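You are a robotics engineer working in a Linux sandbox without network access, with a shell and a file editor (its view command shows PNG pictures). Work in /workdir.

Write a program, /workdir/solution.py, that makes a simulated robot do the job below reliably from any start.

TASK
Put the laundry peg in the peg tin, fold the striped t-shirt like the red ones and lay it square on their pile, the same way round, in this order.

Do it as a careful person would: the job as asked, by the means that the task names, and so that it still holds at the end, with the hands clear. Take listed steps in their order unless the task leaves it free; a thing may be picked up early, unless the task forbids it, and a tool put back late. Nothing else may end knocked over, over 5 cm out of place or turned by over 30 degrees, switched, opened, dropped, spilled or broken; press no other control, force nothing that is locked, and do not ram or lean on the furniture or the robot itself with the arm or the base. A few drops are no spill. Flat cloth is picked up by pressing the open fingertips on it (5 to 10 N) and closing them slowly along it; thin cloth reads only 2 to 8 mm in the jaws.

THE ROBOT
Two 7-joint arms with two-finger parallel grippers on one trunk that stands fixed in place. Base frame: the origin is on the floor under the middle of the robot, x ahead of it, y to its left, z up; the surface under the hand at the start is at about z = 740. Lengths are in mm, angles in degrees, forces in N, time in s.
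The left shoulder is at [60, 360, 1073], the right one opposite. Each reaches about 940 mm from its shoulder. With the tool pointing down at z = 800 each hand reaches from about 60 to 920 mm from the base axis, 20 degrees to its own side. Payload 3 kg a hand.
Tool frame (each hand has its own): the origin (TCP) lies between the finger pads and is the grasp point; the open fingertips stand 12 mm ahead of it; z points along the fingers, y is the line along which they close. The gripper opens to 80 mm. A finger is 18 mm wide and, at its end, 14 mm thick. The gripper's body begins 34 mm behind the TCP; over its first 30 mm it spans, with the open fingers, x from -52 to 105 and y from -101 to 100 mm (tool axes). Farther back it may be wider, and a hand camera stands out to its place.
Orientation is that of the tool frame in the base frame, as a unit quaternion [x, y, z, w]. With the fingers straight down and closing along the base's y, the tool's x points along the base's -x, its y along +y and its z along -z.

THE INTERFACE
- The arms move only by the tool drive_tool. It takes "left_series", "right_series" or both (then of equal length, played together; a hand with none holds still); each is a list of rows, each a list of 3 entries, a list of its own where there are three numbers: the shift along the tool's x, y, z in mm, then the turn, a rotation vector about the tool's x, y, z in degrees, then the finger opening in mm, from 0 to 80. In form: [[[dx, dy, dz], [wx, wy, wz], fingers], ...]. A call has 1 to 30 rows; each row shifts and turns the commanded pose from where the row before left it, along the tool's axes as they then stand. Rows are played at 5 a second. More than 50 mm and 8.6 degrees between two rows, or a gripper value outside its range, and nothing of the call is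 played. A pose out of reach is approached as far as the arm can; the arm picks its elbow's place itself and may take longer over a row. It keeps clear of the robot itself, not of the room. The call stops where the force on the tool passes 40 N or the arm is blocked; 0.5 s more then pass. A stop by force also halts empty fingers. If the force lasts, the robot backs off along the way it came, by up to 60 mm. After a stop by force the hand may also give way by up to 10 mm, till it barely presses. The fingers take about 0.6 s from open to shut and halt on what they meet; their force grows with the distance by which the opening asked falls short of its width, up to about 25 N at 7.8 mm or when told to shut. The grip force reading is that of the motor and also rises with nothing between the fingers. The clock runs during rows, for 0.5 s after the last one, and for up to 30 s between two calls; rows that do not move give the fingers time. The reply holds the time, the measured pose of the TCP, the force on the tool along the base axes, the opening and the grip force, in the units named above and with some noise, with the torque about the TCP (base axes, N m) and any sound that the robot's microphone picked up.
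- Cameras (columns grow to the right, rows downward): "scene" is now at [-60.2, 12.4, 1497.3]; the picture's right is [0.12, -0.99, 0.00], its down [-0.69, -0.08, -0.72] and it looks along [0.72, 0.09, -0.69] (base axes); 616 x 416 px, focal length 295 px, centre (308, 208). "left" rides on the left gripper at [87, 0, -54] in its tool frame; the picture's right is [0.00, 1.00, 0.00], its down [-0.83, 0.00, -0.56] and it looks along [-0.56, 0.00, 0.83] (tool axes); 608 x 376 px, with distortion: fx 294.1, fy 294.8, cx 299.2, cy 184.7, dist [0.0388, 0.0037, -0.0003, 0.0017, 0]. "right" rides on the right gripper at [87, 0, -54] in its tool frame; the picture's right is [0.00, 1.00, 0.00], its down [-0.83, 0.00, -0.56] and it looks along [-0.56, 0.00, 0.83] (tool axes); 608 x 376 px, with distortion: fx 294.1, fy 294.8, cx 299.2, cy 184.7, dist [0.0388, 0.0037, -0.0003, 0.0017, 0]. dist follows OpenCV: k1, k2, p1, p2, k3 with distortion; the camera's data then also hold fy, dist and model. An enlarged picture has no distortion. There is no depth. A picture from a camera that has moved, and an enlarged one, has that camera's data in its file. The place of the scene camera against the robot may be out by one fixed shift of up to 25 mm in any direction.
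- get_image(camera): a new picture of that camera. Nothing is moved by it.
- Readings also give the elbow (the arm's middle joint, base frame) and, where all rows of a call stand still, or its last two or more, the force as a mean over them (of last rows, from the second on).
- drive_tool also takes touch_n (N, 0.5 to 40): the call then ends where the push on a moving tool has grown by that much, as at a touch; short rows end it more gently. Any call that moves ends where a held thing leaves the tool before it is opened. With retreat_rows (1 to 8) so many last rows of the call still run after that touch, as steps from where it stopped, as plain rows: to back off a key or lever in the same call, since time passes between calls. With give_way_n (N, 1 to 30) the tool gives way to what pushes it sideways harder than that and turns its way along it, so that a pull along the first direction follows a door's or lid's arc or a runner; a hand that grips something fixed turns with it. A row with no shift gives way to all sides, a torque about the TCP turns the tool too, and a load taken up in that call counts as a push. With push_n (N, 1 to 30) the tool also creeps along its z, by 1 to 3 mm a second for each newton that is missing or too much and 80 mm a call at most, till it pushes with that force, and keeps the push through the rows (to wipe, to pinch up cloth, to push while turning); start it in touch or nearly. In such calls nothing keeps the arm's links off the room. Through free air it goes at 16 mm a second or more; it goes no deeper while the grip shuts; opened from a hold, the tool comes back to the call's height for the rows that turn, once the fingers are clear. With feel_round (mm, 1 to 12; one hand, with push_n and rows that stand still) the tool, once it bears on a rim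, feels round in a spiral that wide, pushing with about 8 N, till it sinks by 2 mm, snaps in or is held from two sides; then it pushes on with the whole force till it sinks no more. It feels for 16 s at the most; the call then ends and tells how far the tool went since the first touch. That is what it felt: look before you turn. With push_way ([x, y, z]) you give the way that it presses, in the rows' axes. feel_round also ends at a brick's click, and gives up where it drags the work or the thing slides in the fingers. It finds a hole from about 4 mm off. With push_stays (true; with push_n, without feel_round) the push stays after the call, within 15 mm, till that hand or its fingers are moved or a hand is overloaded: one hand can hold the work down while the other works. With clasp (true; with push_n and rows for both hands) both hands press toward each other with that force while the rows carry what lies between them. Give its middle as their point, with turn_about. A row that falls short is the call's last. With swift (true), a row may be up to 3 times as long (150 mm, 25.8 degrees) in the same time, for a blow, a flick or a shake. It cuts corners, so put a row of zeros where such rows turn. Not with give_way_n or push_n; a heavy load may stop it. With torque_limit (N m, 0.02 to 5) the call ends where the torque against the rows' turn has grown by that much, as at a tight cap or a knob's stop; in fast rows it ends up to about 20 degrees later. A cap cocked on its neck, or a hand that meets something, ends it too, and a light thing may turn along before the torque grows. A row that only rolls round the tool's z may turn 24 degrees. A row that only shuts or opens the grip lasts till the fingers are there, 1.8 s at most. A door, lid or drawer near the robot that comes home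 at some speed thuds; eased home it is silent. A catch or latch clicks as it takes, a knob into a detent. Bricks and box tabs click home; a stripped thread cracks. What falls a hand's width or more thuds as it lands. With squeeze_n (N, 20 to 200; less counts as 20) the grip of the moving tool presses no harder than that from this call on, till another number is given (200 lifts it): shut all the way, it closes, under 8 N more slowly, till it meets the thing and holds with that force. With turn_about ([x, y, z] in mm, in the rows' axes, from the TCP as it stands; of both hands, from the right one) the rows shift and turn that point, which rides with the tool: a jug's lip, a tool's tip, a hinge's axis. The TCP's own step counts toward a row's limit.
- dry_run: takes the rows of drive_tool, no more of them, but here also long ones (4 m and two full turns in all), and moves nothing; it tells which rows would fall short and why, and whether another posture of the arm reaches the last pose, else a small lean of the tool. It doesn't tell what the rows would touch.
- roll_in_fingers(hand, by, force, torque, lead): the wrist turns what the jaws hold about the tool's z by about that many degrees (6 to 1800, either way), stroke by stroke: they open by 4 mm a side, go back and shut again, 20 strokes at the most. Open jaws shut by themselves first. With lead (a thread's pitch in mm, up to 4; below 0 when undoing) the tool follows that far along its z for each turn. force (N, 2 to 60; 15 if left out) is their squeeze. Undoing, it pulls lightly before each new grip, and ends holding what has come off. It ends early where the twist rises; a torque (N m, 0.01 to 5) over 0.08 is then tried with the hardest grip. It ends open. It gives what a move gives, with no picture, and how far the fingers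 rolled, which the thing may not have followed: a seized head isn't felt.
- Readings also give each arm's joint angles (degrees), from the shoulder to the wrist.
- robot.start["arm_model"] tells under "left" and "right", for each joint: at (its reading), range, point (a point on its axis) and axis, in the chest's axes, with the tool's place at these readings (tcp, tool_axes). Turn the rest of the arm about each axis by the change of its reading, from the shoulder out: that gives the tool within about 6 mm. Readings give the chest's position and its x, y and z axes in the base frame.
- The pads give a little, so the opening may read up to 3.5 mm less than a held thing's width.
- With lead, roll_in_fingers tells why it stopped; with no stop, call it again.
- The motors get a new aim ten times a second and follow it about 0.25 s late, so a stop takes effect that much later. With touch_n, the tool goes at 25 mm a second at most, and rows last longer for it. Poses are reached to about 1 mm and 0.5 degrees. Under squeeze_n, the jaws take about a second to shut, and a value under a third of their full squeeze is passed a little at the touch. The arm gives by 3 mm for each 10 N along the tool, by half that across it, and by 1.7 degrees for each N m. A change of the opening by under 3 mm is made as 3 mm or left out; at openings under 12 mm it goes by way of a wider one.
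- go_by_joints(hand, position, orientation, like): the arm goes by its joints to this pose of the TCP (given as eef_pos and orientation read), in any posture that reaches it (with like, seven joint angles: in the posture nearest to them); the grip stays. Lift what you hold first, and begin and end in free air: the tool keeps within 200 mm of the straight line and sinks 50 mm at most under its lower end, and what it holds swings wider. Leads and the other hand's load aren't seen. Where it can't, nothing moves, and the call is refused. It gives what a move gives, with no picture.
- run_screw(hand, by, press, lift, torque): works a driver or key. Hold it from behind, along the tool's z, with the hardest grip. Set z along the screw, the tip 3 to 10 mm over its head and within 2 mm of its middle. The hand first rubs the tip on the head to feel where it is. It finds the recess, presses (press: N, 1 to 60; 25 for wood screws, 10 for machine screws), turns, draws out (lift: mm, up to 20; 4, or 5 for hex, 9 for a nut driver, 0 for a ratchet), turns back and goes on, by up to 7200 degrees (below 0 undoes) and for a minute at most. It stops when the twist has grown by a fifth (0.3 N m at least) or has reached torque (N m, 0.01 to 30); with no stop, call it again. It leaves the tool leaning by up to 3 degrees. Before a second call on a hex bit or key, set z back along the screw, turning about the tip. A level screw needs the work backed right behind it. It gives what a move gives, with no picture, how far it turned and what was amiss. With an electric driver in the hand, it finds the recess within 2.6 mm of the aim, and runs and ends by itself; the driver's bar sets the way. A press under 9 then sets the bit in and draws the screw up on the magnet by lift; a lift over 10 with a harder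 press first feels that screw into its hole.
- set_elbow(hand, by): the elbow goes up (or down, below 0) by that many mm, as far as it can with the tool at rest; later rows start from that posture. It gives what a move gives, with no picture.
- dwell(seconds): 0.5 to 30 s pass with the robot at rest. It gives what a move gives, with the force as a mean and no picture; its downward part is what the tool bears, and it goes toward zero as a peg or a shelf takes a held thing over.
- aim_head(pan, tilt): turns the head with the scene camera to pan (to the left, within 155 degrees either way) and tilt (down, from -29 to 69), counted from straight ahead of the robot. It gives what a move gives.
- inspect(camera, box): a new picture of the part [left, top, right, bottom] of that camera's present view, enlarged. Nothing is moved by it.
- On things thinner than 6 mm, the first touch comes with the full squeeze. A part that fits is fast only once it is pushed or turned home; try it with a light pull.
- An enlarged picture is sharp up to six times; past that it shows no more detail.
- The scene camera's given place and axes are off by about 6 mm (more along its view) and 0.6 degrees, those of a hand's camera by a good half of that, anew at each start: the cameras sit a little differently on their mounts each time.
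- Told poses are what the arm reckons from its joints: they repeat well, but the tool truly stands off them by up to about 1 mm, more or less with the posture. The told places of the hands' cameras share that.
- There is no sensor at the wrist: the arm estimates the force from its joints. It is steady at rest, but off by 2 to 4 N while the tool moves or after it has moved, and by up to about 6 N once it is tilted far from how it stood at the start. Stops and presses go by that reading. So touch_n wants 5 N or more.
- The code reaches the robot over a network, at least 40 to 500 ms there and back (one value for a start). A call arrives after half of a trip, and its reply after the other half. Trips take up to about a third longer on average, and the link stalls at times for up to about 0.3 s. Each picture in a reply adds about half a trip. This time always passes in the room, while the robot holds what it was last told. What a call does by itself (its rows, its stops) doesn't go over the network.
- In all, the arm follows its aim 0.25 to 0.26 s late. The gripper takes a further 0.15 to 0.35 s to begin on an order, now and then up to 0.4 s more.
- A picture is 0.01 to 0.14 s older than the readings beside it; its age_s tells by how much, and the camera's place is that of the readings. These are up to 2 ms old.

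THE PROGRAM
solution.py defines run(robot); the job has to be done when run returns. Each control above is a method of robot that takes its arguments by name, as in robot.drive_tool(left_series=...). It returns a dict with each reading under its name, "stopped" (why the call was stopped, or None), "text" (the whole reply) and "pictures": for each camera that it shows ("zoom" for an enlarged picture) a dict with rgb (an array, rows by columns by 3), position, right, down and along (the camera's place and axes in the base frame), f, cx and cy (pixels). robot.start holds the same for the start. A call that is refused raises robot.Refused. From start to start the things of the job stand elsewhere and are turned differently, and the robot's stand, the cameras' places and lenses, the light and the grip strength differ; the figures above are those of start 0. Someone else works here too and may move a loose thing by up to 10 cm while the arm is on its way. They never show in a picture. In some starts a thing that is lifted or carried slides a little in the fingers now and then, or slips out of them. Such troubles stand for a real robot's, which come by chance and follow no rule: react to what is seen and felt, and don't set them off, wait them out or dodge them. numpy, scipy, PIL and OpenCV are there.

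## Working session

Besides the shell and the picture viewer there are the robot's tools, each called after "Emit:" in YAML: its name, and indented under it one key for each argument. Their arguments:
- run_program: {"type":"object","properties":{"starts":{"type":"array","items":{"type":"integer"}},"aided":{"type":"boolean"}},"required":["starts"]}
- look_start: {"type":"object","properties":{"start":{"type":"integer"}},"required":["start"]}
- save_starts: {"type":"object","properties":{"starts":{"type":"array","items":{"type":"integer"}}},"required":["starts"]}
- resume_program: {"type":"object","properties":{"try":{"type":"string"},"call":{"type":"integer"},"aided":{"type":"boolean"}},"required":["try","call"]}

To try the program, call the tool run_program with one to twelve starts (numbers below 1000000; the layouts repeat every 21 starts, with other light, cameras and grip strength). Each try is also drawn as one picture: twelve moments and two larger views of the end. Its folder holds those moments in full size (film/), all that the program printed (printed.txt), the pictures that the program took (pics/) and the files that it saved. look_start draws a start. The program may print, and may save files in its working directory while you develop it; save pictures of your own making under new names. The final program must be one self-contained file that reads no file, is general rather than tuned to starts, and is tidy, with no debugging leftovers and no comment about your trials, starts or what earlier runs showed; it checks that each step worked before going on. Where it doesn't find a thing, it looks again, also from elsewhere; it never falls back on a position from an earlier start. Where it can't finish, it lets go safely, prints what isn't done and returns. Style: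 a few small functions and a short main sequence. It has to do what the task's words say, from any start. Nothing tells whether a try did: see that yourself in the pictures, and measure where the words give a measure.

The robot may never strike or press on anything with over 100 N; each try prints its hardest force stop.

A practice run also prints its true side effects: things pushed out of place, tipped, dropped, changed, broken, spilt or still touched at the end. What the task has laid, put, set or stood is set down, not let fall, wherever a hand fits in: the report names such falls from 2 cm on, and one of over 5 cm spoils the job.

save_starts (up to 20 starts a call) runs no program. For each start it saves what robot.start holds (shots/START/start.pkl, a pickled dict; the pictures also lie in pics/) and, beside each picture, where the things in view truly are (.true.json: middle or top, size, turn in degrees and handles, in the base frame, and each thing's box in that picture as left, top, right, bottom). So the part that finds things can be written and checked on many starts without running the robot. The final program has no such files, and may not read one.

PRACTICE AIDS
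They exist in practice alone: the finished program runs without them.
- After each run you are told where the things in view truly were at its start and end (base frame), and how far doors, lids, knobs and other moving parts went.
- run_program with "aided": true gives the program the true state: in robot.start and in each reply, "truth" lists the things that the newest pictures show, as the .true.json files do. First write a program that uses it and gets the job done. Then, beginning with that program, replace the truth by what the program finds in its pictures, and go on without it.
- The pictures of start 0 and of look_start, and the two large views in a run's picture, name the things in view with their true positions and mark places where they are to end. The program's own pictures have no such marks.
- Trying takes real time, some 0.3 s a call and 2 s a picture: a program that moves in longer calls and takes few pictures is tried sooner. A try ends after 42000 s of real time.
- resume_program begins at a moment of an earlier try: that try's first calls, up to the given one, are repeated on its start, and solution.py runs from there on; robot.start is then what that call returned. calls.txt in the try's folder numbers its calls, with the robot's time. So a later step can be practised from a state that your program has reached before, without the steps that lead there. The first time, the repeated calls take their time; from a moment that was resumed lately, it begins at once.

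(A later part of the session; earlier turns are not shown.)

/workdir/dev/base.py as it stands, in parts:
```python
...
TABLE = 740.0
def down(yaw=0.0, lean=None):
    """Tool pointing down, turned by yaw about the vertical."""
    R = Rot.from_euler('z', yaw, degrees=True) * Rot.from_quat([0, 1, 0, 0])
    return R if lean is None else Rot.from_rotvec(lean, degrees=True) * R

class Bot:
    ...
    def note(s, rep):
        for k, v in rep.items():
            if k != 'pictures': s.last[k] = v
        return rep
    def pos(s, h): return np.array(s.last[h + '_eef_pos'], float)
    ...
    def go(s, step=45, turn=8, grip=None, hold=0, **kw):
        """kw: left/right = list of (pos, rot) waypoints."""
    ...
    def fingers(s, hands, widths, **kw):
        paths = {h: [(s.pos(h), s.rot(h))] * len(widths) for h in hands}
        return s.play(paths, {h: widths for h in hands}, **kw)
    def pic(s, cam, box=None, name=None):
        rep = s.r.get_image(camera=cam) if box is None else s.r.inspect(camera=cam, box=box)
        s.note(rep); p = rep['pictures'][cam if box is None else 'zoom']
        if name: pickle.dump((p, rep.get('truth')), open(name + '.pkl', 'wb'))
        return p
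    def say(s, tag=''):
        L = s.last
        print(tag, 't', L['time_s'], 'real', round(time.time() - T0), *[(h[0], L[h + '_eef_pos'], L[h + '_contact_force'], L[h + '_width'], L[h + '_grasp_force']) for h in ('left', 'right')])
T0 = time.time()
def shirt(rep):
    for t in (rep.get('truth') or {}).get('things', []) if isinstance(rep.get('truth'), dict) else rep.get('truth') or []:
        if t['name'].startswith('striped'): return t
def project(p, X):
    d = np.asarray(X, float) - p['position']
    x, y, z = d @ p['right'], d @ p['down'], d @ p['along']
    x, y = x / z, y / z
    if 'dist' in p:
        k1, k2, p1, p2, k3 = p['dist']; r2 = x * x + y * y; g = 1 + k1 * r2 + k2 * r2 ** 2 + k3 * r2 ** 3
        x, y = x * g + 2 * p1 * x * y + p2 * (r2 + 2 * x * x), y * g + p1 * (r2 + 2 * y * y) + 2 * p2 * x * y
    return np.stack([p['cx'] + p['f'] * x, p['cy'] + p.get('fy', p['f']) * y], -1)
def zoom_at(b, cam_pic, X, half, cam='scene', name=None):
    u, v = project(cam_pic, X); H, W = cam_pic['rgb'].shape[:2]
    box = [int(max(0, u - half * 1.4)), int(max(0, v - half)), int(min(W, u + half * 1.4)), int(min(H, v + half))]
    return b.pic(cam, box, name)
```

View /workdir/pics/a.png

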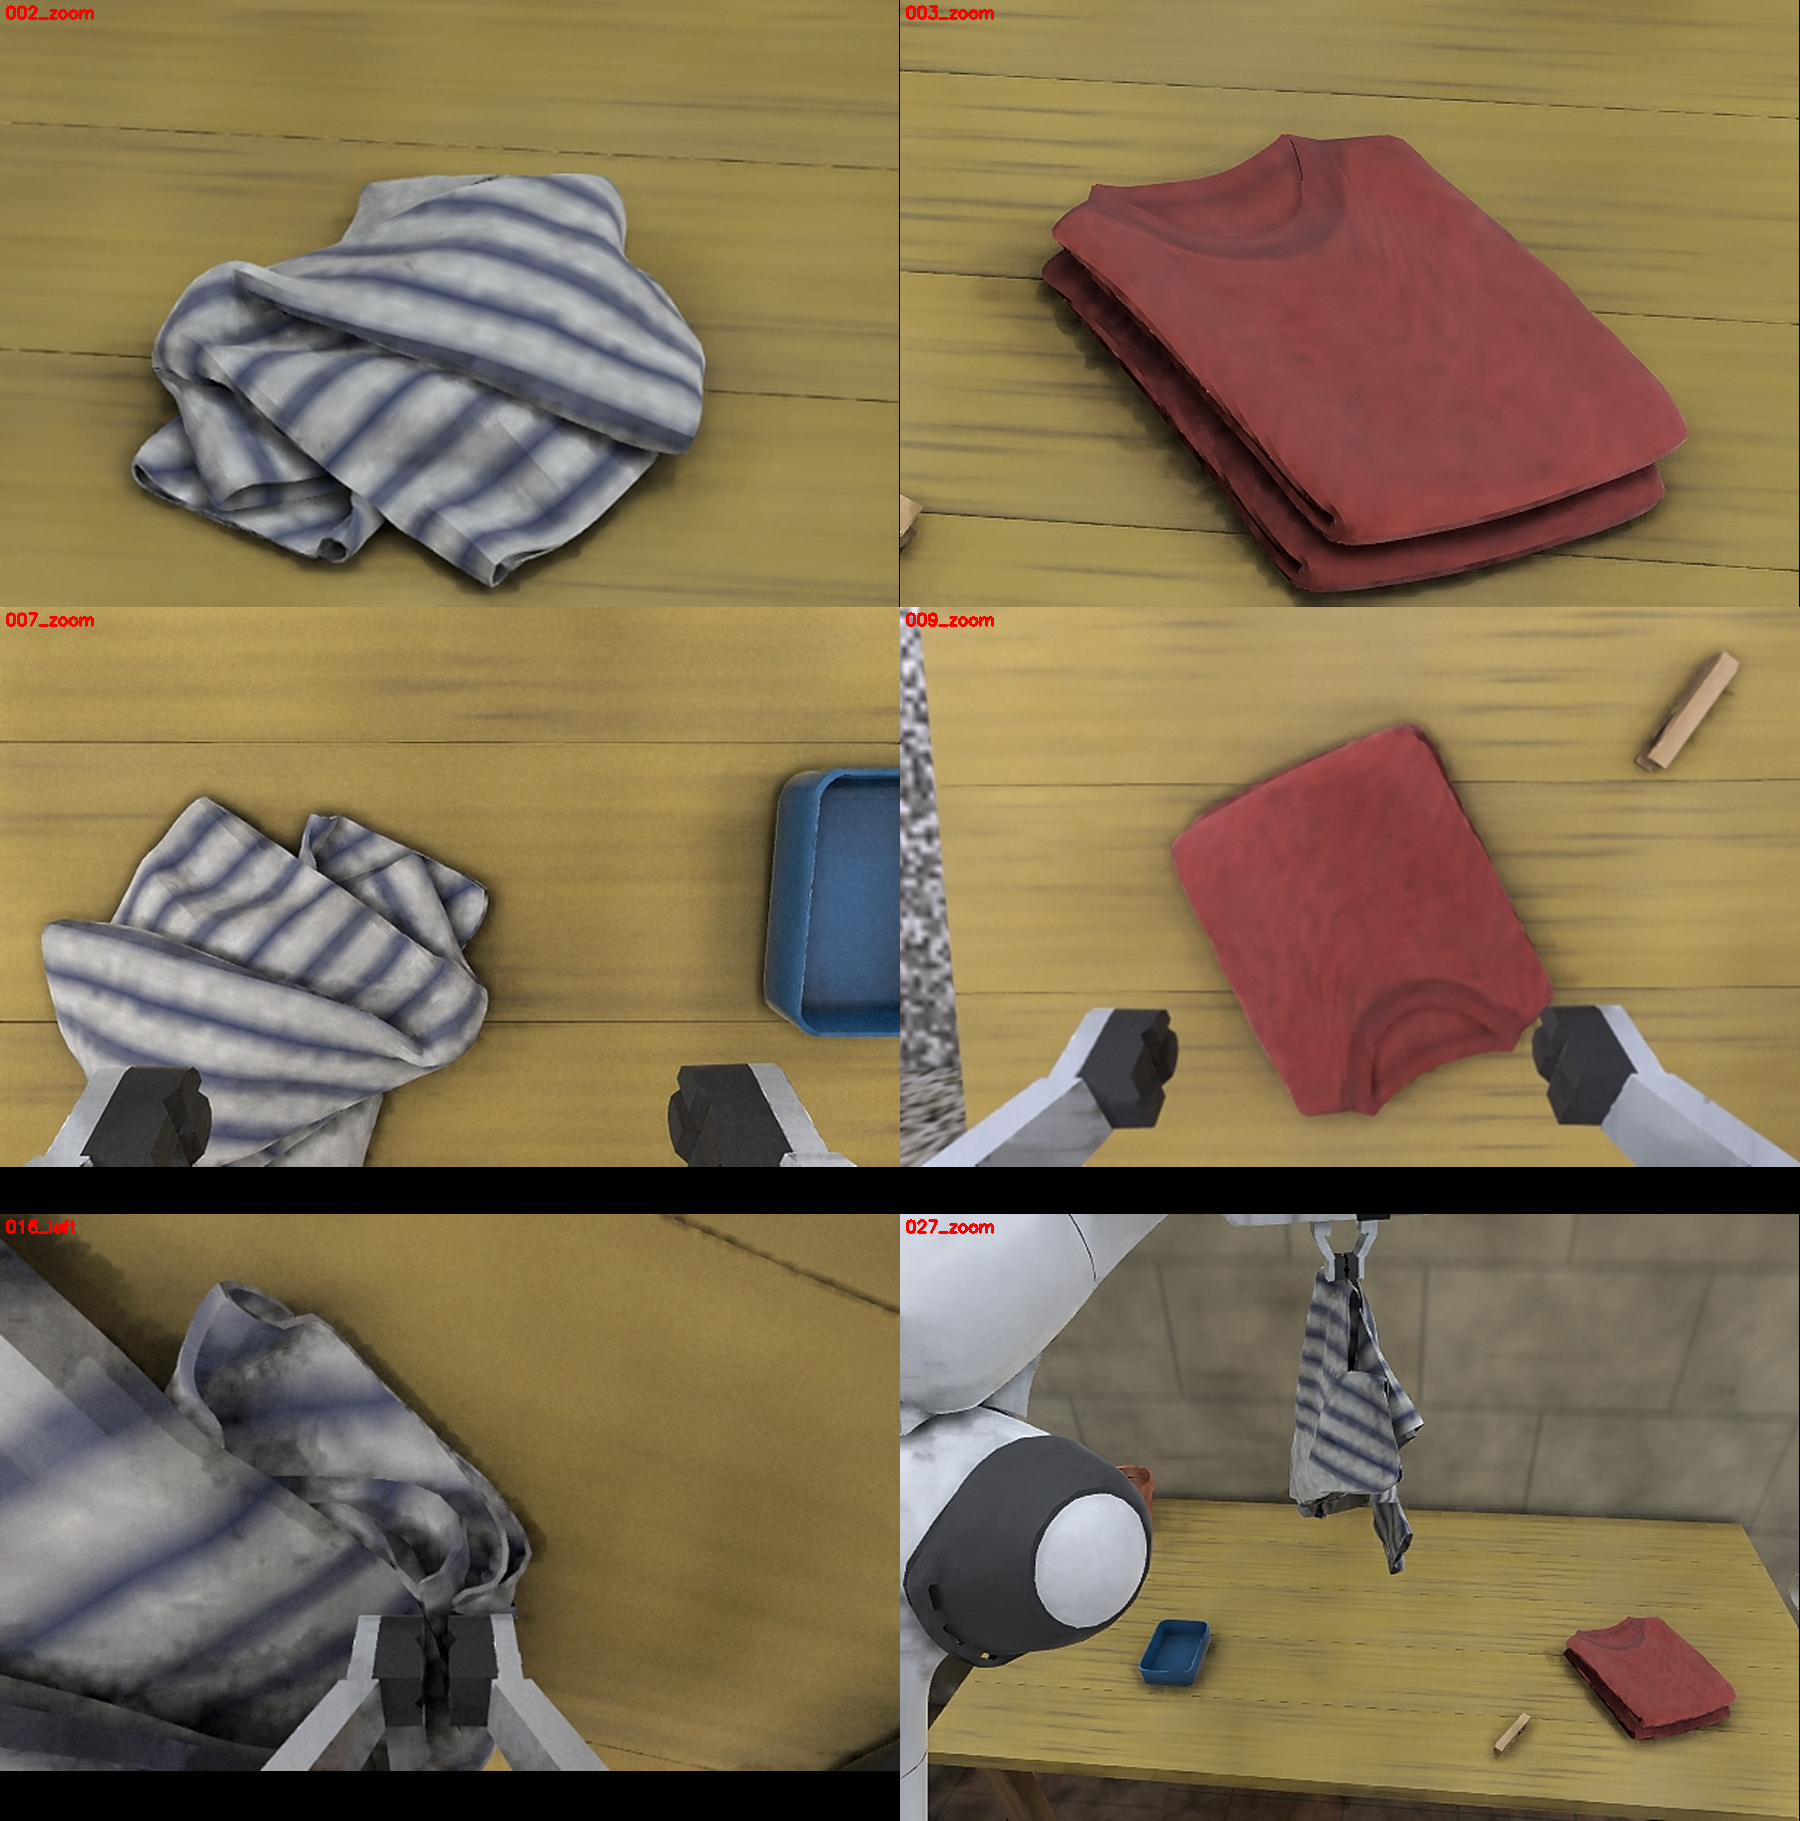

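```bash
cd /workdir; cat > dev/e2.py <<'EOF'
import os
def find(rep, name):
    return [t for t in rep['truth'] if t['name'] == name]
def run(robot):
    print('wall', time.time(), os.getcwd(), os.cpu_count(), time.process_time())
    b = Bot(robot)
    c = np.array(shirt(robot.start)['centre'])
    b.go(left=([380, 520, 1100], down()), right=([380, -520, 1100], down())); b.say()
    rep = b.note(robot.aim_head(pan=float(np.degrees(np.arctan2(c[1], c[0] + 60))), tilt=44)); print(rep['pictures'].keys()); b.say()
    rep = robot.get_image(camera='scene'); sc = rep['pictures']['scene']; pickle.dump((sc, rep['truth']), open('scene.pkl', 'wb'))
    zoom_at(b, sc, c, 110, name='table'); b.say()
    zoom_at(b, sc, c, 40, name='heap')
    peg = find(rep, 'laundry peg')[0]; pile = find(rep, 'folded red t-shirt')[0]
    zoom_at(b, sc, pile['centre'], 40, name='pile')
    zoom_at(b, sc, peg['centre'], 30, name='peg')
    P = np.array(peg['centre'])
    b.go(right=([P[0], P[1], 880], down((peg['yaw'] + 90) % 180 - 90))); b.say()
    b.pic('right', name='peg_hand')
    print('wall', time.time(), time.process_time())
EOF
cat dev/base.py dev/e2.py > solution.py
```

```text
(no output)
```

Emit:
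run_program:
  starts: [5,6,18,12,16,8]
  aided: true

```text
start 5: the program crashed; ended at 5 s after 5 calls; force stops 0; side effects: none; picture: runs/005_start5/film.png
truly, at the start (base frame, mm): laundry peg middle [833.0, -294.0, 748.0], turned 168.0 degrees; tin top [790.0, 200.0, 744.0], turned 0.0 degrees; striped t-shirt middle [782.0, -70.0, 762.0], its own corners (two of the hem, then the upper outer ends) [[728.0, -84.0, 743.0], [787.0, -65.0, 742.0], [804.0, -136.0, 741.0], [758.0, 51.0, 742.0]], the middle of its top edge [833.0, -43.0, 742.0], 22% lying open; peg tin middle [790.0, 200.0, 757.0], turned 0.0 degrees; folded red t-shirt middle [788.0, -536.0, 771.0], turned -81.0 degrees; folded red t-shirt middle [788.0, -527.0, 750.0], turned -83.0 degrees
truly, at the end (base frame, mm): laundry peg middle [833.0, -294.0, 748.0], turned 168.0 degrees; tin top [790.0, 200.0, 744.0], turned 0.0 degrees; striped t-shirt middle [782.0, -70.0, 762.0], its own corners (two of the hem, then the upper outer ends) [[728.0, -84.0, 743.0], [787.0, -65.0, 742.0], [804.0, -136.0, 741.0], [758.0, 51.0, 742.0]], the middle of its top edge [833.0, -43.0, 742.0], 22% lying open
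wall 1798522288.7595239 /workdir/runs/005_start5 2 0.472722077
 t 3.0 real 8 ('l', [381.5, 520.4, 1099.8], [0.2, 0.9, 1.5], 80.1, 0.1) ('r', [379.8, -520.3, 1099.5], [1.2, -0.6, 0.6], 80.1, 0.1)
dict_keys([])
 t 4.2 real 11 ('l', [381.6, 520.4, 1099.8], [0.2, 0.9, 1.5], 80.1, 0.0) ('r', [379.9, -520.3, 1099.5], [1.3, -0.7, 0.6], 80.1, 0.0)
 t 4.2 real 15 ('l', [381.6, 520.4, 1099.8], [0.2, 0.9, 1.5], 80.1, 0.0) ('r', [379.9, -520.3, 1099.5], [1.3, -0.7, 0.6], 80.1, 0.0)
Traceback (most recent call last):
  File "solution.py", line 96, in run
    peg = find(rep, 'laundry peg')[0]; pile = find(rep, 'folded red t-shirt')[0]
                                              ~~~~~~~~~~~~~~~~~~~~~~~~~~~~~~~^^^
IndexError: list index out of range

start 6: the program crashed; ended at 6 s after 5 calls; force stops 0; side effects: none; picture: runs/005_start6/film.png
truly, at the start (base frame, mm): laundry peg middle [717.0, -52.0, 748.0], turned 0.0 degrees; tin top [790.0, 400.0, 744.0], turned 0.0 degrees; striped t-shirt middle [731.0, 33.0, 763.0], its own corners (two of the hem, then the upper outer ends) [[673.0, 31.0, 742.0], [737.0, 36.0, 742.0], [735.0, -38.0, 751.0], [736.0, 156.0, 741.0]], the middle of its top edge [787.0, 46.0, 742.0], 22% lying open; peg tin middle [790.0, 400.0, 757.0], turned 0.0 degrees; folded red t-shirt middle [754.0, -358.0, 771.0], turned -104.0 degrees; folded red t-shirt middle [752.0, -356.0, 750.0], turned -107.0 degrees
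truly, at the end (base frame, mm): laundry peg middle [717.0, -52.0, 748.0], turned 0.0 degrees; tin top [790.0, 400.0, 744.0], turned 0.0 degrees; striped t-shirt middle [731.0, 33.0, 763.0], its own corners (two of the hem, then the upper outer ends) [[673.0, 31.0, 742.0], [737.0, 36.0, 742.0], [735.0, -38.0, 751.0], [736.0, 156.0, 741.0]], the middle of its top edge [787.0, 46.0, 742.0], 22% lying open
wall 1798522288.7771282 /workdir/runs/005_start6 2 0.480287572
 t 3.5 real 7 ('l', [380.2, 519.5, 1099.9], [-1.7, 0.3, 0.4], 80.0, 0.1) ('r', [381.4, -520.5, 1099.9], [-1.8, 1.7, 1.5], 80.0, 0.0)
dict_keys([])
 t 4.8 real 9 ('l', [380.3, 519.5, 1099.9], [-1.7, 0.2, 0.4], 80.0, 0.0) ('r', [381.5, -520.5, 1099.9], [-1.7, 1.6, 1.5], 80.0, 0.1)
 t 4.8 real 13 ('l', [380.3, 519.5, 1099.9], [-1.7, 0.2, 0.4], 80.0, 0.0) ('r', [381.5, -520.5, 1099.9], [-1.7, 1.6, 1.5], 80.0, 0.1)
Traceback (most recent call last):
  File "solution.py", line 96, in run
    peg = find(rep, 'laundry peg')[0]; pile = find(rep, 'folded red t-shirt')[0]
                                              ~~~~~~~~~~~~~~~~~~~~~~~~~~~~~~~^^^
IndexError: list index out of range

start 18: the program ran to its end; ended at 9 s after 9 calls; force stops 0; side effects: none; picture: runs/005_start18/film.png
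truly, at the start (base frame, mm): laundry peg middle [371.0, -471.0, 748.0], turned -157.0 degrees; tin top [806.0, -240.0, 744.0], turned -45.0 degrees; striped t-shirt middle [599.0, -465.0, 762.0], its own corners (two of the hem, then the upper outer ends) [[555.0, -432.0, 743.0], [606.0, -466.0, 742.0], [560.0, -523.0, 741.0], [680.0, -373.0, 742.0]], the middle of its top edge [652.0, -489.0, 742.0], 22% lying open; peg tin middle [806.0, -240.0, 757.0], turned -45.0 degrees; folded red t-shirt middle [430.0, -761.0, 771.0], turned -164.0 degrees; folded red t-shirt middle [435.0, -753.0, 750.0], turned -167.0 degrees
truly, at the end (base frame, mm): laundry peg middle [371.0, -471.0, 748.0], turned -157.0 degrees; tin top [806.0, -240.0, 744.0], turned -45.0 degrees; striped t-shirt middle [599.0, -465.0, 762.0], its own corners (two of the hem, then the upper outer ends) [[555.0, -432.0, 743.0], [606.0, -466.0, 742.0], [560.0, -523.0, 741.0], [680.0, -373.0, 742.0]], the middle of its top edge [652.0, -489.0, 742.0], 22% lying open; folded red t-shirt middle [430.0, -761.0, 771.0], turned -164.0 degrees; folded red t-shirt middle [435.0, -753.0, 750.0], turned -167.0 degrees
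wall 1798522288.7669547 /workdir/runs/005_start18 2 0.451795274
 t 4.2 real 9 ('l', [380.8, 519.1, 1099.3], [-0.9, 1.4, -0.7], 79.9, 0.0) ('r', [379.7, -520.8, 1100.3], [-3.1, 1.5, -0.4], 79.9, 0.1)
dict_keys([])
 t 5.5 real 12 ('l', [380.9, 519.2, 1099.3], [-0.9, 1.4, -0.8], 79.9, 0.1) ('r', [379.8, -520.8, 1100.2], [-3.0, 1.5, -0.5], 79.9, 0.1)
 t 5.5 real 16 ('l', [380.9, 519.2, 1099.3], [-0.9, 1.4, -0.8], 79.9, 0.1) ('r', [379.8, -520.8, 1100.2], [-3.0, 1.5, -0.5], 79.9, 0.1)
 t 8.7 real 27 ('l', [380.7, 519.3, 1099.3], [0.2, -0.3, -2.0], 79.9, 0.2) ('r', [371.3, -470.6, 880.0], [-3.9, 1.8, 0.7], 79.9, 0.2)
wall 1798522317.0865865 0.568808317

start 12: the program crashed; ended at 5 s after 5 calls; force stops 0; side effects: none; picture: runs/005_start12/film.png
truly, at the start (base frame, mm): laundry peg middle [746.0, -308.0, 748.0], turned -165.0 degrees; tin top [740.0, 150.0, 744.0], turned 0.0 degrees; striped t-shirt middle [686.0, -159.0, 762.0], its own corners (two of the hem, then the upper outer ends) [[635.0, -182.0, 743.0], [690.0, -154.0, 742.0], [717.0, -222.0, 741.0], [644.0, -44.0, 742.0]], the middle of its top edge [732.0, -125.0, 742.0], 22% lying open
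truly, at the end (base frame, mm): laundry peg middle [746.0, -308.0, 748.0], turned -165.0 degrees; tin top [740.0, 150.0, 744.0], turned 0.0 degrees; striped t-shirt middle [686.0, -159.0, 762.0], its own corners (two of the hem, then the upper outer ends) [[635.0, -182.0, 743.0], [690.0, -154.0, 742.0], [717.0, -222.0, 741.0], [644.0, -44.0, 742.0]], the middle of its top edge [732.0, -125.0, 742.0], 22% lying open
wall 1798522288.7596521 /workdir/runs/005_start12 2 0.458026452
 t 2.8 real 7 ('l', [379.2, 520.2, 1100.6], [1.5, -1.3, -0.6], 80.0, 0.1) ('r', [380.3, -520.9, 1099.4], [0.5, 0.7, -0.1], 80.0, 0.1)
dict_keys([])
 t 4.1 real 10 ('l', [379.7, 520.3, 1100.9], [0.8, -1.2, -1.4], 80.0, 0.0) ('r', [380.4, -520.3, 1099.3], [0.5, 0.7, 0.3], 80.0, 0.1)
 t 4.1 real 13 ('l', [379.7, 520.3, 1100.9], [0.8, -1.2, -1.4], 80.0, 0.0) ('r', [380.4, -520.3, 1099.3], [0.5, 0.7, 0.3], 80.0, 0.1)
Traceback (most recent call last):
  File "solution.py", line 96, in run
    peg = find(rep, 'laundry peg')[0]; pile = find(rep, 'folded red t-shirt')[0]
                                              ~~~~~~~~~~~~~~~~~~~~~~~~~~~~~~~^^^
IndexError: list index out of range

start 16: the program crashed; ended at 5 s after 5 calls; force stops 0; side effects: none; picture: runs/005_start16/film.png
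truly, at the start (base frame, mm): laundry peg middle [616.0, -137.0, 748.0], turned 106.0 degrees; tin top [740.0, 350.0, 744.0], turned 0.0 degrees; striped t-shirt middle [692.0, 27.0, 762.0], its own corners (two of the hem, then the upper outer ends) [[641.0, 4.0, 743.0], [696.0, 33.0, 742.0], [724.0, -35.0, 741.0], [648.0, 142.0, 742.0]], the middle of its top edge [738.0, 62.0, 742.0], 22% lying open; peg tin middle [740.0, 350.0, 757.0], turned 0.0 degrees; folded red t-shirt middle [777.0, -353.0, 771.0], turned -76.0 degrees; folded red t-shirt middle [775.0, -344.0, 750.0], turned -79.0 degrees
truly, at the end (base frame, mm): laundry peg middle [616.0, -137.0, 748.0], turned 106.0 degrees; tin top [740.0, 350.0, 744.0], turned 0.0 degrees; striped t-shirt middle [692.0, 27.0, 762.0], its own corners (two of the hem, then the upper outer ends) [[641.0, 4.0, 743.0], [696.0, 33.0, 742.0], [724.0, -35.0, 741.0], [648.0, 142.0, 742.0]], the middle of its top edge [738.0, 62.0, 742.0], 22% lying open
wall 1798522288.7652009 /workdir/runs/005_start16 2 0.485164351
 t 2.7 real 6 ('l', [380.1, 520.8, 1099.6], [-1.8, 0.4, -1.5], 80.0, 0.0) ('r', [379.7, -519.9, 1099.4], [2.2, 0.2, 0.1], 80.0, 0.1)
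dict_keys([])
 t 4.2 real 9 ('l', [380.0, 520.3, 1100.1], [-2.4, -0.3, -1.6], 80.0, 0.1) ('r', [380.1, -519.5, 1099.4], [2.5, 0.4, -1.7], 80.0, 0.0)
 t 4.2 real 13 ('l', [380.0, 520.3, 1100.1], [-2.4, -0.3, -1.6], 80.0, 0.1) ('r', [380.1, -519.5, 1099.4], [2.5, 0.4, -1.7], 80.0, 0.0)
Traceback (most recent call last):
  File "solution.py", line 96, in run
    peg = find(rep, 'laundry peg')[0]; pile = find(rep, 'folded red t-shirt')[0]
                                              ~~~~~~~~~~~~~~~~~~~~~~~~~~~~~~~^^^
IndexError: list index out of range

start 8: the program crashed; ended at 5 s after 5 calls; force stops 0; side effects: none; picture: runs/005_start8/film.png
truly, at the start (base frame, mm): laundry peg middle [830.0, -319.0, 748.0], turned -166.0 degrees; tin top [740.0, 150.0, 744.0], turned 0.0 degrees; striped t-shirt middle [753.0, -155.0, 762.0], its own corners (two of the hem, then the upper outer ends) [[704.0, -183.0, 743.0], [756.0, -149.0, 742.0], [790.0, -214.0, 741.0], [699.0, -44.0, 742.0]], the middle of its top edge [795.0, -117.0, 742.0], 22% lying open; peg tin middle [740.0, 150.0, 757.0], turned 0.0 degrees
truly, at the end (base frame, mm): laundry peg middle [830.0, -319.0, 748.0], turned -166.0 degrees; tin top [740.0, 150.0, 744.0], turned 0.0 degrees; striped t-shirt middle [753.0, -155.0, 762.0], its own corners (two of the hem, then the upper outer ends) [[704.0, -183.0, 743.0], [756.0, -149.0, 742.0], [790.0, -214.0, 741.0], [699.0, -44.0, 742.0]], the middle of its top edge [795.0, -117.0, 742.0], 22% lying open
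wall 1798522288.7875288 /workdir/runs/005_start8 2 0.471167045
 t 3.3 real 7 ('l', [380.0, 519.2, 1099.7], [-1.5, -1.2, 0.8], 80.0, 0.1) ('r', [381.0, -520.7, 1100.2], [-0.1, -0.7, 1.6], 80.0, 0.0)
dict_keys([])
 t 4.5 real 9 ('l', [380.0, 519.2, 1099.7], [-1.4, -1.1, 0.8], 80.0, 0.0) ('r', [381.0, -520.7, 1100.1], [0.0, -0.7, 1.6], 80.0, 0.0)
 t 4.5 real 11 ('l', [380.0, 519.2, 1099.7], [-1.4, -1.1, 0.8], 80.0, 0.0) ('r', [381.0, -520.7, 1100.1], [0.0, -0.7, 1.6], 80.0, 0.0)
Traceback (most recent call last):
  File "solution.py", line 96, in run
    peg = find(rep, 'laundry peg')[0]; pile = find(rep, 'folded red t-shirt')[0]
                                              ~~~~~~~~~~~~~~~~~~~~~~~~~~~~~~~^^^
IndexError: list index out of range
```

```bash
cd /workdir; grep -H wall runs/*/printed.txt
```

```text
runs/005_start12/printed.txt:wall 1798522288.7596521 /workdir/runs/005_start12 2 0.458026452
runs/005_start16/printed.txt:wall 1798522288.7652009 /workdir/runs/005_start16 2 0.485164351
runs/005_start18/printed.txt:wall 1798522288.7669547 /workdir/runs/005_start18 2 0.451795274
runs/005_start18/printed.txt:wall 1798522317.0865865 0.568808317
runs/005_start5/printed.txt:wall 1798522288.7595239 /workdir/runs/005_start5 2 0.472722077
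runs/005_start6/printed.txt:wall 1798522288.7771282 /workdir/runs/005_start6 2 0.480287572
runs/005_start8/printed.txt:wall 1798522288.7875288 /workdir/runs/005_start8 2 0.471167045
```

```bash
cd /workdir; cat >> dev/base.py <<'EOF'

import os
LOG = open('log.txt', 'w')
def log(*a):
    print(*[np.round(x, 1).tolist() if isinstance(x, (np.ndarray, float)) else x for x in a], file=LOG, flush=True)
print_ = print
def _say(s, tag=''):
    L = s.last
    log(tag, 't', L['time_s'], 'real', round(time.time() - T0), *[(h[0], L[h + '_eef_pos'], L[h + '_contact_force'], L[h + '_width'], L[h + '_grasp_force']) for h in ('left', 'right')])
Bot.say = _say
START = int(os.getcwd().split('start')[-1].split('_')[0]) if 'start' in os.getcwd() else 0
SIDE = {'left': 1, 'right': -1}; OTHER = {'left': 'right', 'right': 'left'}
def unit(v): return np.asarray(v, float) / (np.linalg.norm(v) + 1e-9)
def stretch_of(h, p, R):
    z = R.apply([0, 0, 1]); d = np.asarray(p) - 207 * z - [60, 360 * SIDE[h], 1073]
    a = d @ z
    return np.hypot(a, np.linalg.norm(d - a * z) - 88)
def air(h, p, yaw, least=0):
    p = np.asarray(p, float); out = unit([p[0] - 60, p[1] - 360 * SIDE[h], 0]); ax = np.cross(out, [0, 0, 1])
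    for a in range(least, 80, 3):
        R = down(yaw, ax * a)
        if stretch_of(h, p, R) < 685: break
    return p, R
def flat(h, p, yaw):
    p = np.asarray(p, float); best = None
    for a in sorted(range(-30, 19, 3), key=abs):
        R = down(yaw) * Rot.from_euler('y', -a, degrees=True); s = stretch_of(h, p, R)
        if best is None or s < best[0]: best = (s, R)
        if s < 700: break
    return p, best[1]
def topview(p, x0, x1, y0, y1, z=TABLE + 4, res=2.0):
    xs, ys = np.arange(x0, x1, res), np.arange(y0, y1, res)
    X = np.stack(list(np.meshgrid(xs, ys, indexing='ij')) + [np.full((len(xs), len(ys)), z)], -1)
    uv = project(p, X).astype(np.float32); H, W = p['rgb'].shape[:2]
    d = X - p['position']; dz = d @ p['along']
    ok = (dz > 0.6 * np.linalg.norm(d, axis=-1)) & (uv[..., 0] > 1) & (uv[..., 0] < W - 2) & (uv[..., 1] > 1) & (uv[..., 1] < H - 2)
    if 'dist' in p: ok &= uv[..., 1] < 262
    return cv2.remap(p['rgb'], uv[..., 0], uv[..., 1], cv2.INTER_LINEAR), ok, X
EOF
cat > dev/e3.py <<'EOF'
V = START % 4
def snap(b, name, cam='scene', X=None, half=120):
    if cam == 'scene':
        rep = b.r.inspect(camera='scene', box=box_at(b.sc, X, half)); p = rep['pictures']['zoom']
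    else:
        rep = b.r.get_image(camera=cam); p = rep['pictures'][cam]
    b.note(rep); t = shirt(rep); b.n += 1
    pickle.dump((p, t, {k: v for k, v in b.last.items() if k not in ('truth', 'text', 'arm_model')}), open(f'{name}.pkl', 'wb'))
    cv2.imwrite(f's{b.n:02d}_{name}.png', p['rgb'][:, :, ::-1])
    log(name, t and (t['own_corners'], t['neck'], t['lies_open']))
    return p, t
def box_at(p, X, half):
    u, v = project(p, X); half = half * p['f'] / 295
    return [int(max(0, u - half * 1.45)), int(max(0, v - half)), int(min(616, u + half * 1.45)), int(min(416, v + half))]
def pinch(b, h, xy, yaw, top=790, opening=50):
    b.grip[h] = opening
    b.go(**{h: flat(h, [xy[0], xy[1], top + 40], yaw)})
    b.go(**{h: flat(h, [xy[0], xy[1], top - 20], yaw)}); b.say('above')
    if V == 0:
        b.fingers([h], [opening] * 5, push_n=7); b.say('pushed'); b.fingers([h], [0, 0, 0], push_n=7)
    elif V == 1:
        b.fingers([h], [opening] * 5, push_n=7); b.say('pushed'); b.fingers([h], [0, 0])
    elif V == 2:
        b.fingers([h], [opening] * 5 + [opening * 0.66, opening * 0.33, 0, 0], push_n=7)
    else:
        b.fingers([h], [opening] * 5, push_n=9); b.say('pushed'); b.fingers([h], [0, 0], squeeze_n=30)
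    b.say('shut')
def tail(p, start, way, tin):
    im, ok, X = topview(p, 515, 1000, start[1] - 700, start[1] + 700)
    f = cv2.GaussianBlur(im, (0, 0), 1).astype(float) + 1
    m = ok & (f[..., 2] / f[..., 0] > 0.68) & (f[..., 2] / f[..., 0] < 2.2) & (f[..., 1] > 0.7 * f[..., 0]) & (np.abs(X[..., :2] - tin[:2]).max(-1) > 80)
    m = cv2.morphologyEx(m.astype(np.uint8), cv2.MORPH_OPEN, np.ones((3, 3), np.uint8))
    n, lab, st, _ = cv2.connectedComponentsWithStats(m)
    if n < 2: return None
    P = X[lab == 1 + np.argmax(st[1:, 4])][:, :2]; tip = P[np.argmax(P @ way)]
    return P[np.linalg.norm(P - tip, axis=1) < 40].mean(0)
def run(robot):
    b = Bot(robot); b.sc = robot.start['pictures']['scene']
    c = np.array(shirt(robot.start)['centre']); tin = np.array([t for t in robot.start['truth'] if t['name'] == 'peg tin'][0]['centre'])
    yc = tin[1] - 330; xc = 670; mid = [xc, yc, 1000]
    A, B = ('right', 'left') if yc < -40 else ('left', 'right')
    rng = np.random.default_rng(START)
    g = c[:2] + rng.uniform(-45, 45, 2) + [-25, 0]
    b.go(**{B: air(B, [520, yc + 380 * SIDE[B], 1020], -90 * SIDE[B]), A: air(A, [g[0], g[1], 900], -60 * SIDE[A])})
    pinch(b, A, g, -60 * SIDE[A], 810, 60)
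    for k in range(2):
        s = SIDE[A]; yaw = -90 * s
        p0 = b.pos(A)
        b.go(**{A: [air(A, [p0[0], p0[1], 900], yaw), air(A, [xc, yc - s * 110, 1340], yaw)], B: [air(B, [520, yc - 400 * s, 1020], -yaw)] * 2}, hold=2); b.say('hang')
        _, t = snap(b, f'hang{k}', X=mid)
        low = min(np.array(t['own_corners'])[:, 2]); L = b.pos(A)[2] - low; log('length', L)
        end = [xc, yc + s * 260, max(860, 740 + L - 260)]
        tipy = end[1] - s * min(260, L - 120)
        b.go(**{A: [air(A, [xc, yc - s * 70, min(1340, 755 + L)], yaw), air(A, end, yaw)], B: [air(B, [520, yc - 400 * s, 1020], -yaw), air(B, [xc, tipy - s * 60, 960], -yaw)]}, step=35); b.say('laid')
        p, t2 = snap(b, f'tail{k}', B); t = t2 or t
        own = np.array(t['own_corners']); true = own[np.argmax(own[:, 1] * -s)]
        g = tail(p, end, np.array([0, -s]), tin); log('tip', g, true)
        if g is None or np.linalg.norm(g - true[:2]) > 130: g = true[:2] + [0, 20 * s]
        pinch(b, B, g, -yaw)
        snap(b, f'pinch{k}', B)
        if k == 0:
            b.go(**{A: air(A, [xc, yc + s * 170, 860], yaw), B: air(B, [xc, yc - s * 120, 860], -yaw)})
            b.fingers([A], [80]); b.say('released')
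            A, B = B, A
    D = L - 30
    def both(x, z, d): return {h: air(h, [x, yc + SIDE[h] * d / 2, z], -90 * SIDE[h]) for h in SIDE}
    b.go(**both(xc + 60, 1170, D - 80)); b.go(**both(xc + 60, 1170, D), step=20, hold=2); b.say('diag')
    _, t = snap(b, 'diag', X=mid)
    own = np.array(t['own_corners']); drop = 1170 - own[:, 2].min(); log('drop', drop)
    held = {h: int(np.argmin(np.linalg.norm(own - b.pos(h), axis=1))) for h in SIDE}; log(held, [np.linalg.norm(own[held[h]] - b.pos(h)) for h in SIDE])
    b.go(**both(560, 750 + drop, D)); b.go(**both(800, 900, D), step=35); b.say('diag laid')
    _, t = snap(b, 'diaglaid', X=[xc, yc, 780], half=90)
    own = np.array(t['own_corners'])
    keep = [h for h in SIDE if held[h] >= 2]
    if not keep: keep = ['left']
    K = keep[0]; F = OTHER[K]; s = SIDE[F]
    target = own[held[K] ^ 1]
    b.go(**{F: air(F, [800, yc + s * (D / 2 - 40), 800], -90 * s), K: air(K, [800, yc - s * D / 2, 800], 90 * s)}); b.fingers([F], [80])
    b.go(**{F: [air(F, [750, yc + s * D / 2, 950], -90 * s), air(F, [target[0], target[1], 1000], -60 * s)]})
    p, t = snap(b, 'third', F); _, t = snap(b, 'third_s', X=[xc, yc, 780], half=90)
    own = np.array(t['own_corners']); target = own[held[K] ^ 1]
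    span = np.linalg.norm(own[held[K]] - target); log('span', span)
    inw = unit((np.array(t['centre']) - target)[:2])
    pinch(b, F, target[:2] + 18 * inw, -90 * s); snap(b, 'pinch3', F)
    D = span - 60
    b.go(**both(xc, 950, D - 60)); b.go(**both(xc, 1230, D), hold=1); b.say('two')
    _, t = snap(b, 'two', X=mid)
    b.go(**both(xc, 1230, D + 200), touch_n=5, step=10); b.say('taut')
    D = np.linalg.norm(b.pos('left') - b.pos('right')) - 12
    b.go(**both(xc, 1230, D), hold=2)
    _, t = snap(b, 'taut', X=mid)
    drop = 1230 - np.array(t['own_corners'])[:, 2].min(); log('drop', drop, D)
    b.go(**both(880, 760 + drop, D)); b.go(**both(560, 830, D), step=35); b.go(**both(530, 775, D), step=25)
    b.fingers(['left', 'right'], [50]); b.go(**both(530, 900, D + 60)); b.say('down')
    b.go(left=air('left', [380, 520, 1100], 0), right=air('right', [380, -520, 1100], 0)); b.say('parked')
    snap(b, 'flat', X=[xc + 50, yc, 740], half=75)
    R = down(0, [0, 25, 0])
    b.go(right=(np.array([640, yc, 1230]) - R.apply([87, 0, -54]), R)); b.say('top')
    snap(b, 'flat_top', 'right')
EOF
cat dev/base.py dev/e3.py > solution.py
cat > dev/fake.py <<'EOF'
"""Kinematic stand-in for the robot: checks row limits and catches plain bugs."""
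import pickle,sys,json,os,numpy as np,runpy
from scipy.spatial.transform import Rotation as Rot
class Fake:
    class Refused(Exception): pass
    def __init__(s,n):
        s.start=pickle.load(open(f'/workdir/shots/{n}/start.pkl','rb'))
        s.start['truth']=json.load(open(f'/workdir/shots/{n}/pics/000_scene.true.json'))['things']
        s.st=dict(s.start)
    def drive_tool(s,**kw):
        for h in('left','right'):
            rows=kw.get(h+'_series')
            if not rows: continue
            assert len(rows)<=30; n=len(rows)
            p=np.array(s.st[h+'_eef_pos']);R=Rot.from_quat(s.st[h+'_orientation'])
            for d,w,g in rows:
                k=3 if kw.get('swift') else 1
                assert np.linalg.norm(d)<=50*k and np.linalg.norm(w)<=8.6*k and 0<=g<=80,(d,w,g)
                p=p+R.apply(d);R=R*Rot.from_rotvec(w,degrees=True)
            s.st[h+'_eef_pos']=p.round(1).tolist();s.st[h+'_orientation']=R.as_quat().tolist();s.st[h+'_width']=max(g,3)
        s.st['time_s']=round(s.st['time_s']+n*0.2+0.7,1)
        return dict(s.st)
    def get_image(s,camera): return dict(s.st)
    def inspect(s,camera,box):
        r=dict(s.st); r['pictures']={'zoom':s.st['pictures'][camera]}; return r
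    def __getattr__(s,k): return lambda **kw: dict(s.st)
os.makedirs('/tmp/f_start0',exist_ok=True); os.chdir('/tmp/f_start0')
runpy.run_path('/workdir/solution.py')['run'](Fake(int(sys.argv[1])))
EOF
python3 dev/fake.py 0 && tail -3 /tmp/f_start0/log.txt
```

```text
flat ([[752.0, 74.0, 743.0], [804.0, 108.0, 742.0], [839.0, 43.0, 741.0], [747.0, 212.0, 742.0]], [843.0, 141.0, 742.0], 0.22)
top t 83.9 real 0 ('l', [380.0, 520.0, 1100.0], [0.0, 0.0, 0.0], 50.0, 0.1) ('r', [696.0, 70.0, 1144.3], [0.0, 0.0, 0.0], 50.0, 0.0)
flat_top ([[752.0, 74.0, 743.0], [804.0, 108.0, 742.0], [839.0, 43.0, 741.0], [747.0, 212.0, 742.0]], [843.0, 141.0, 742.0], 0.22)
```

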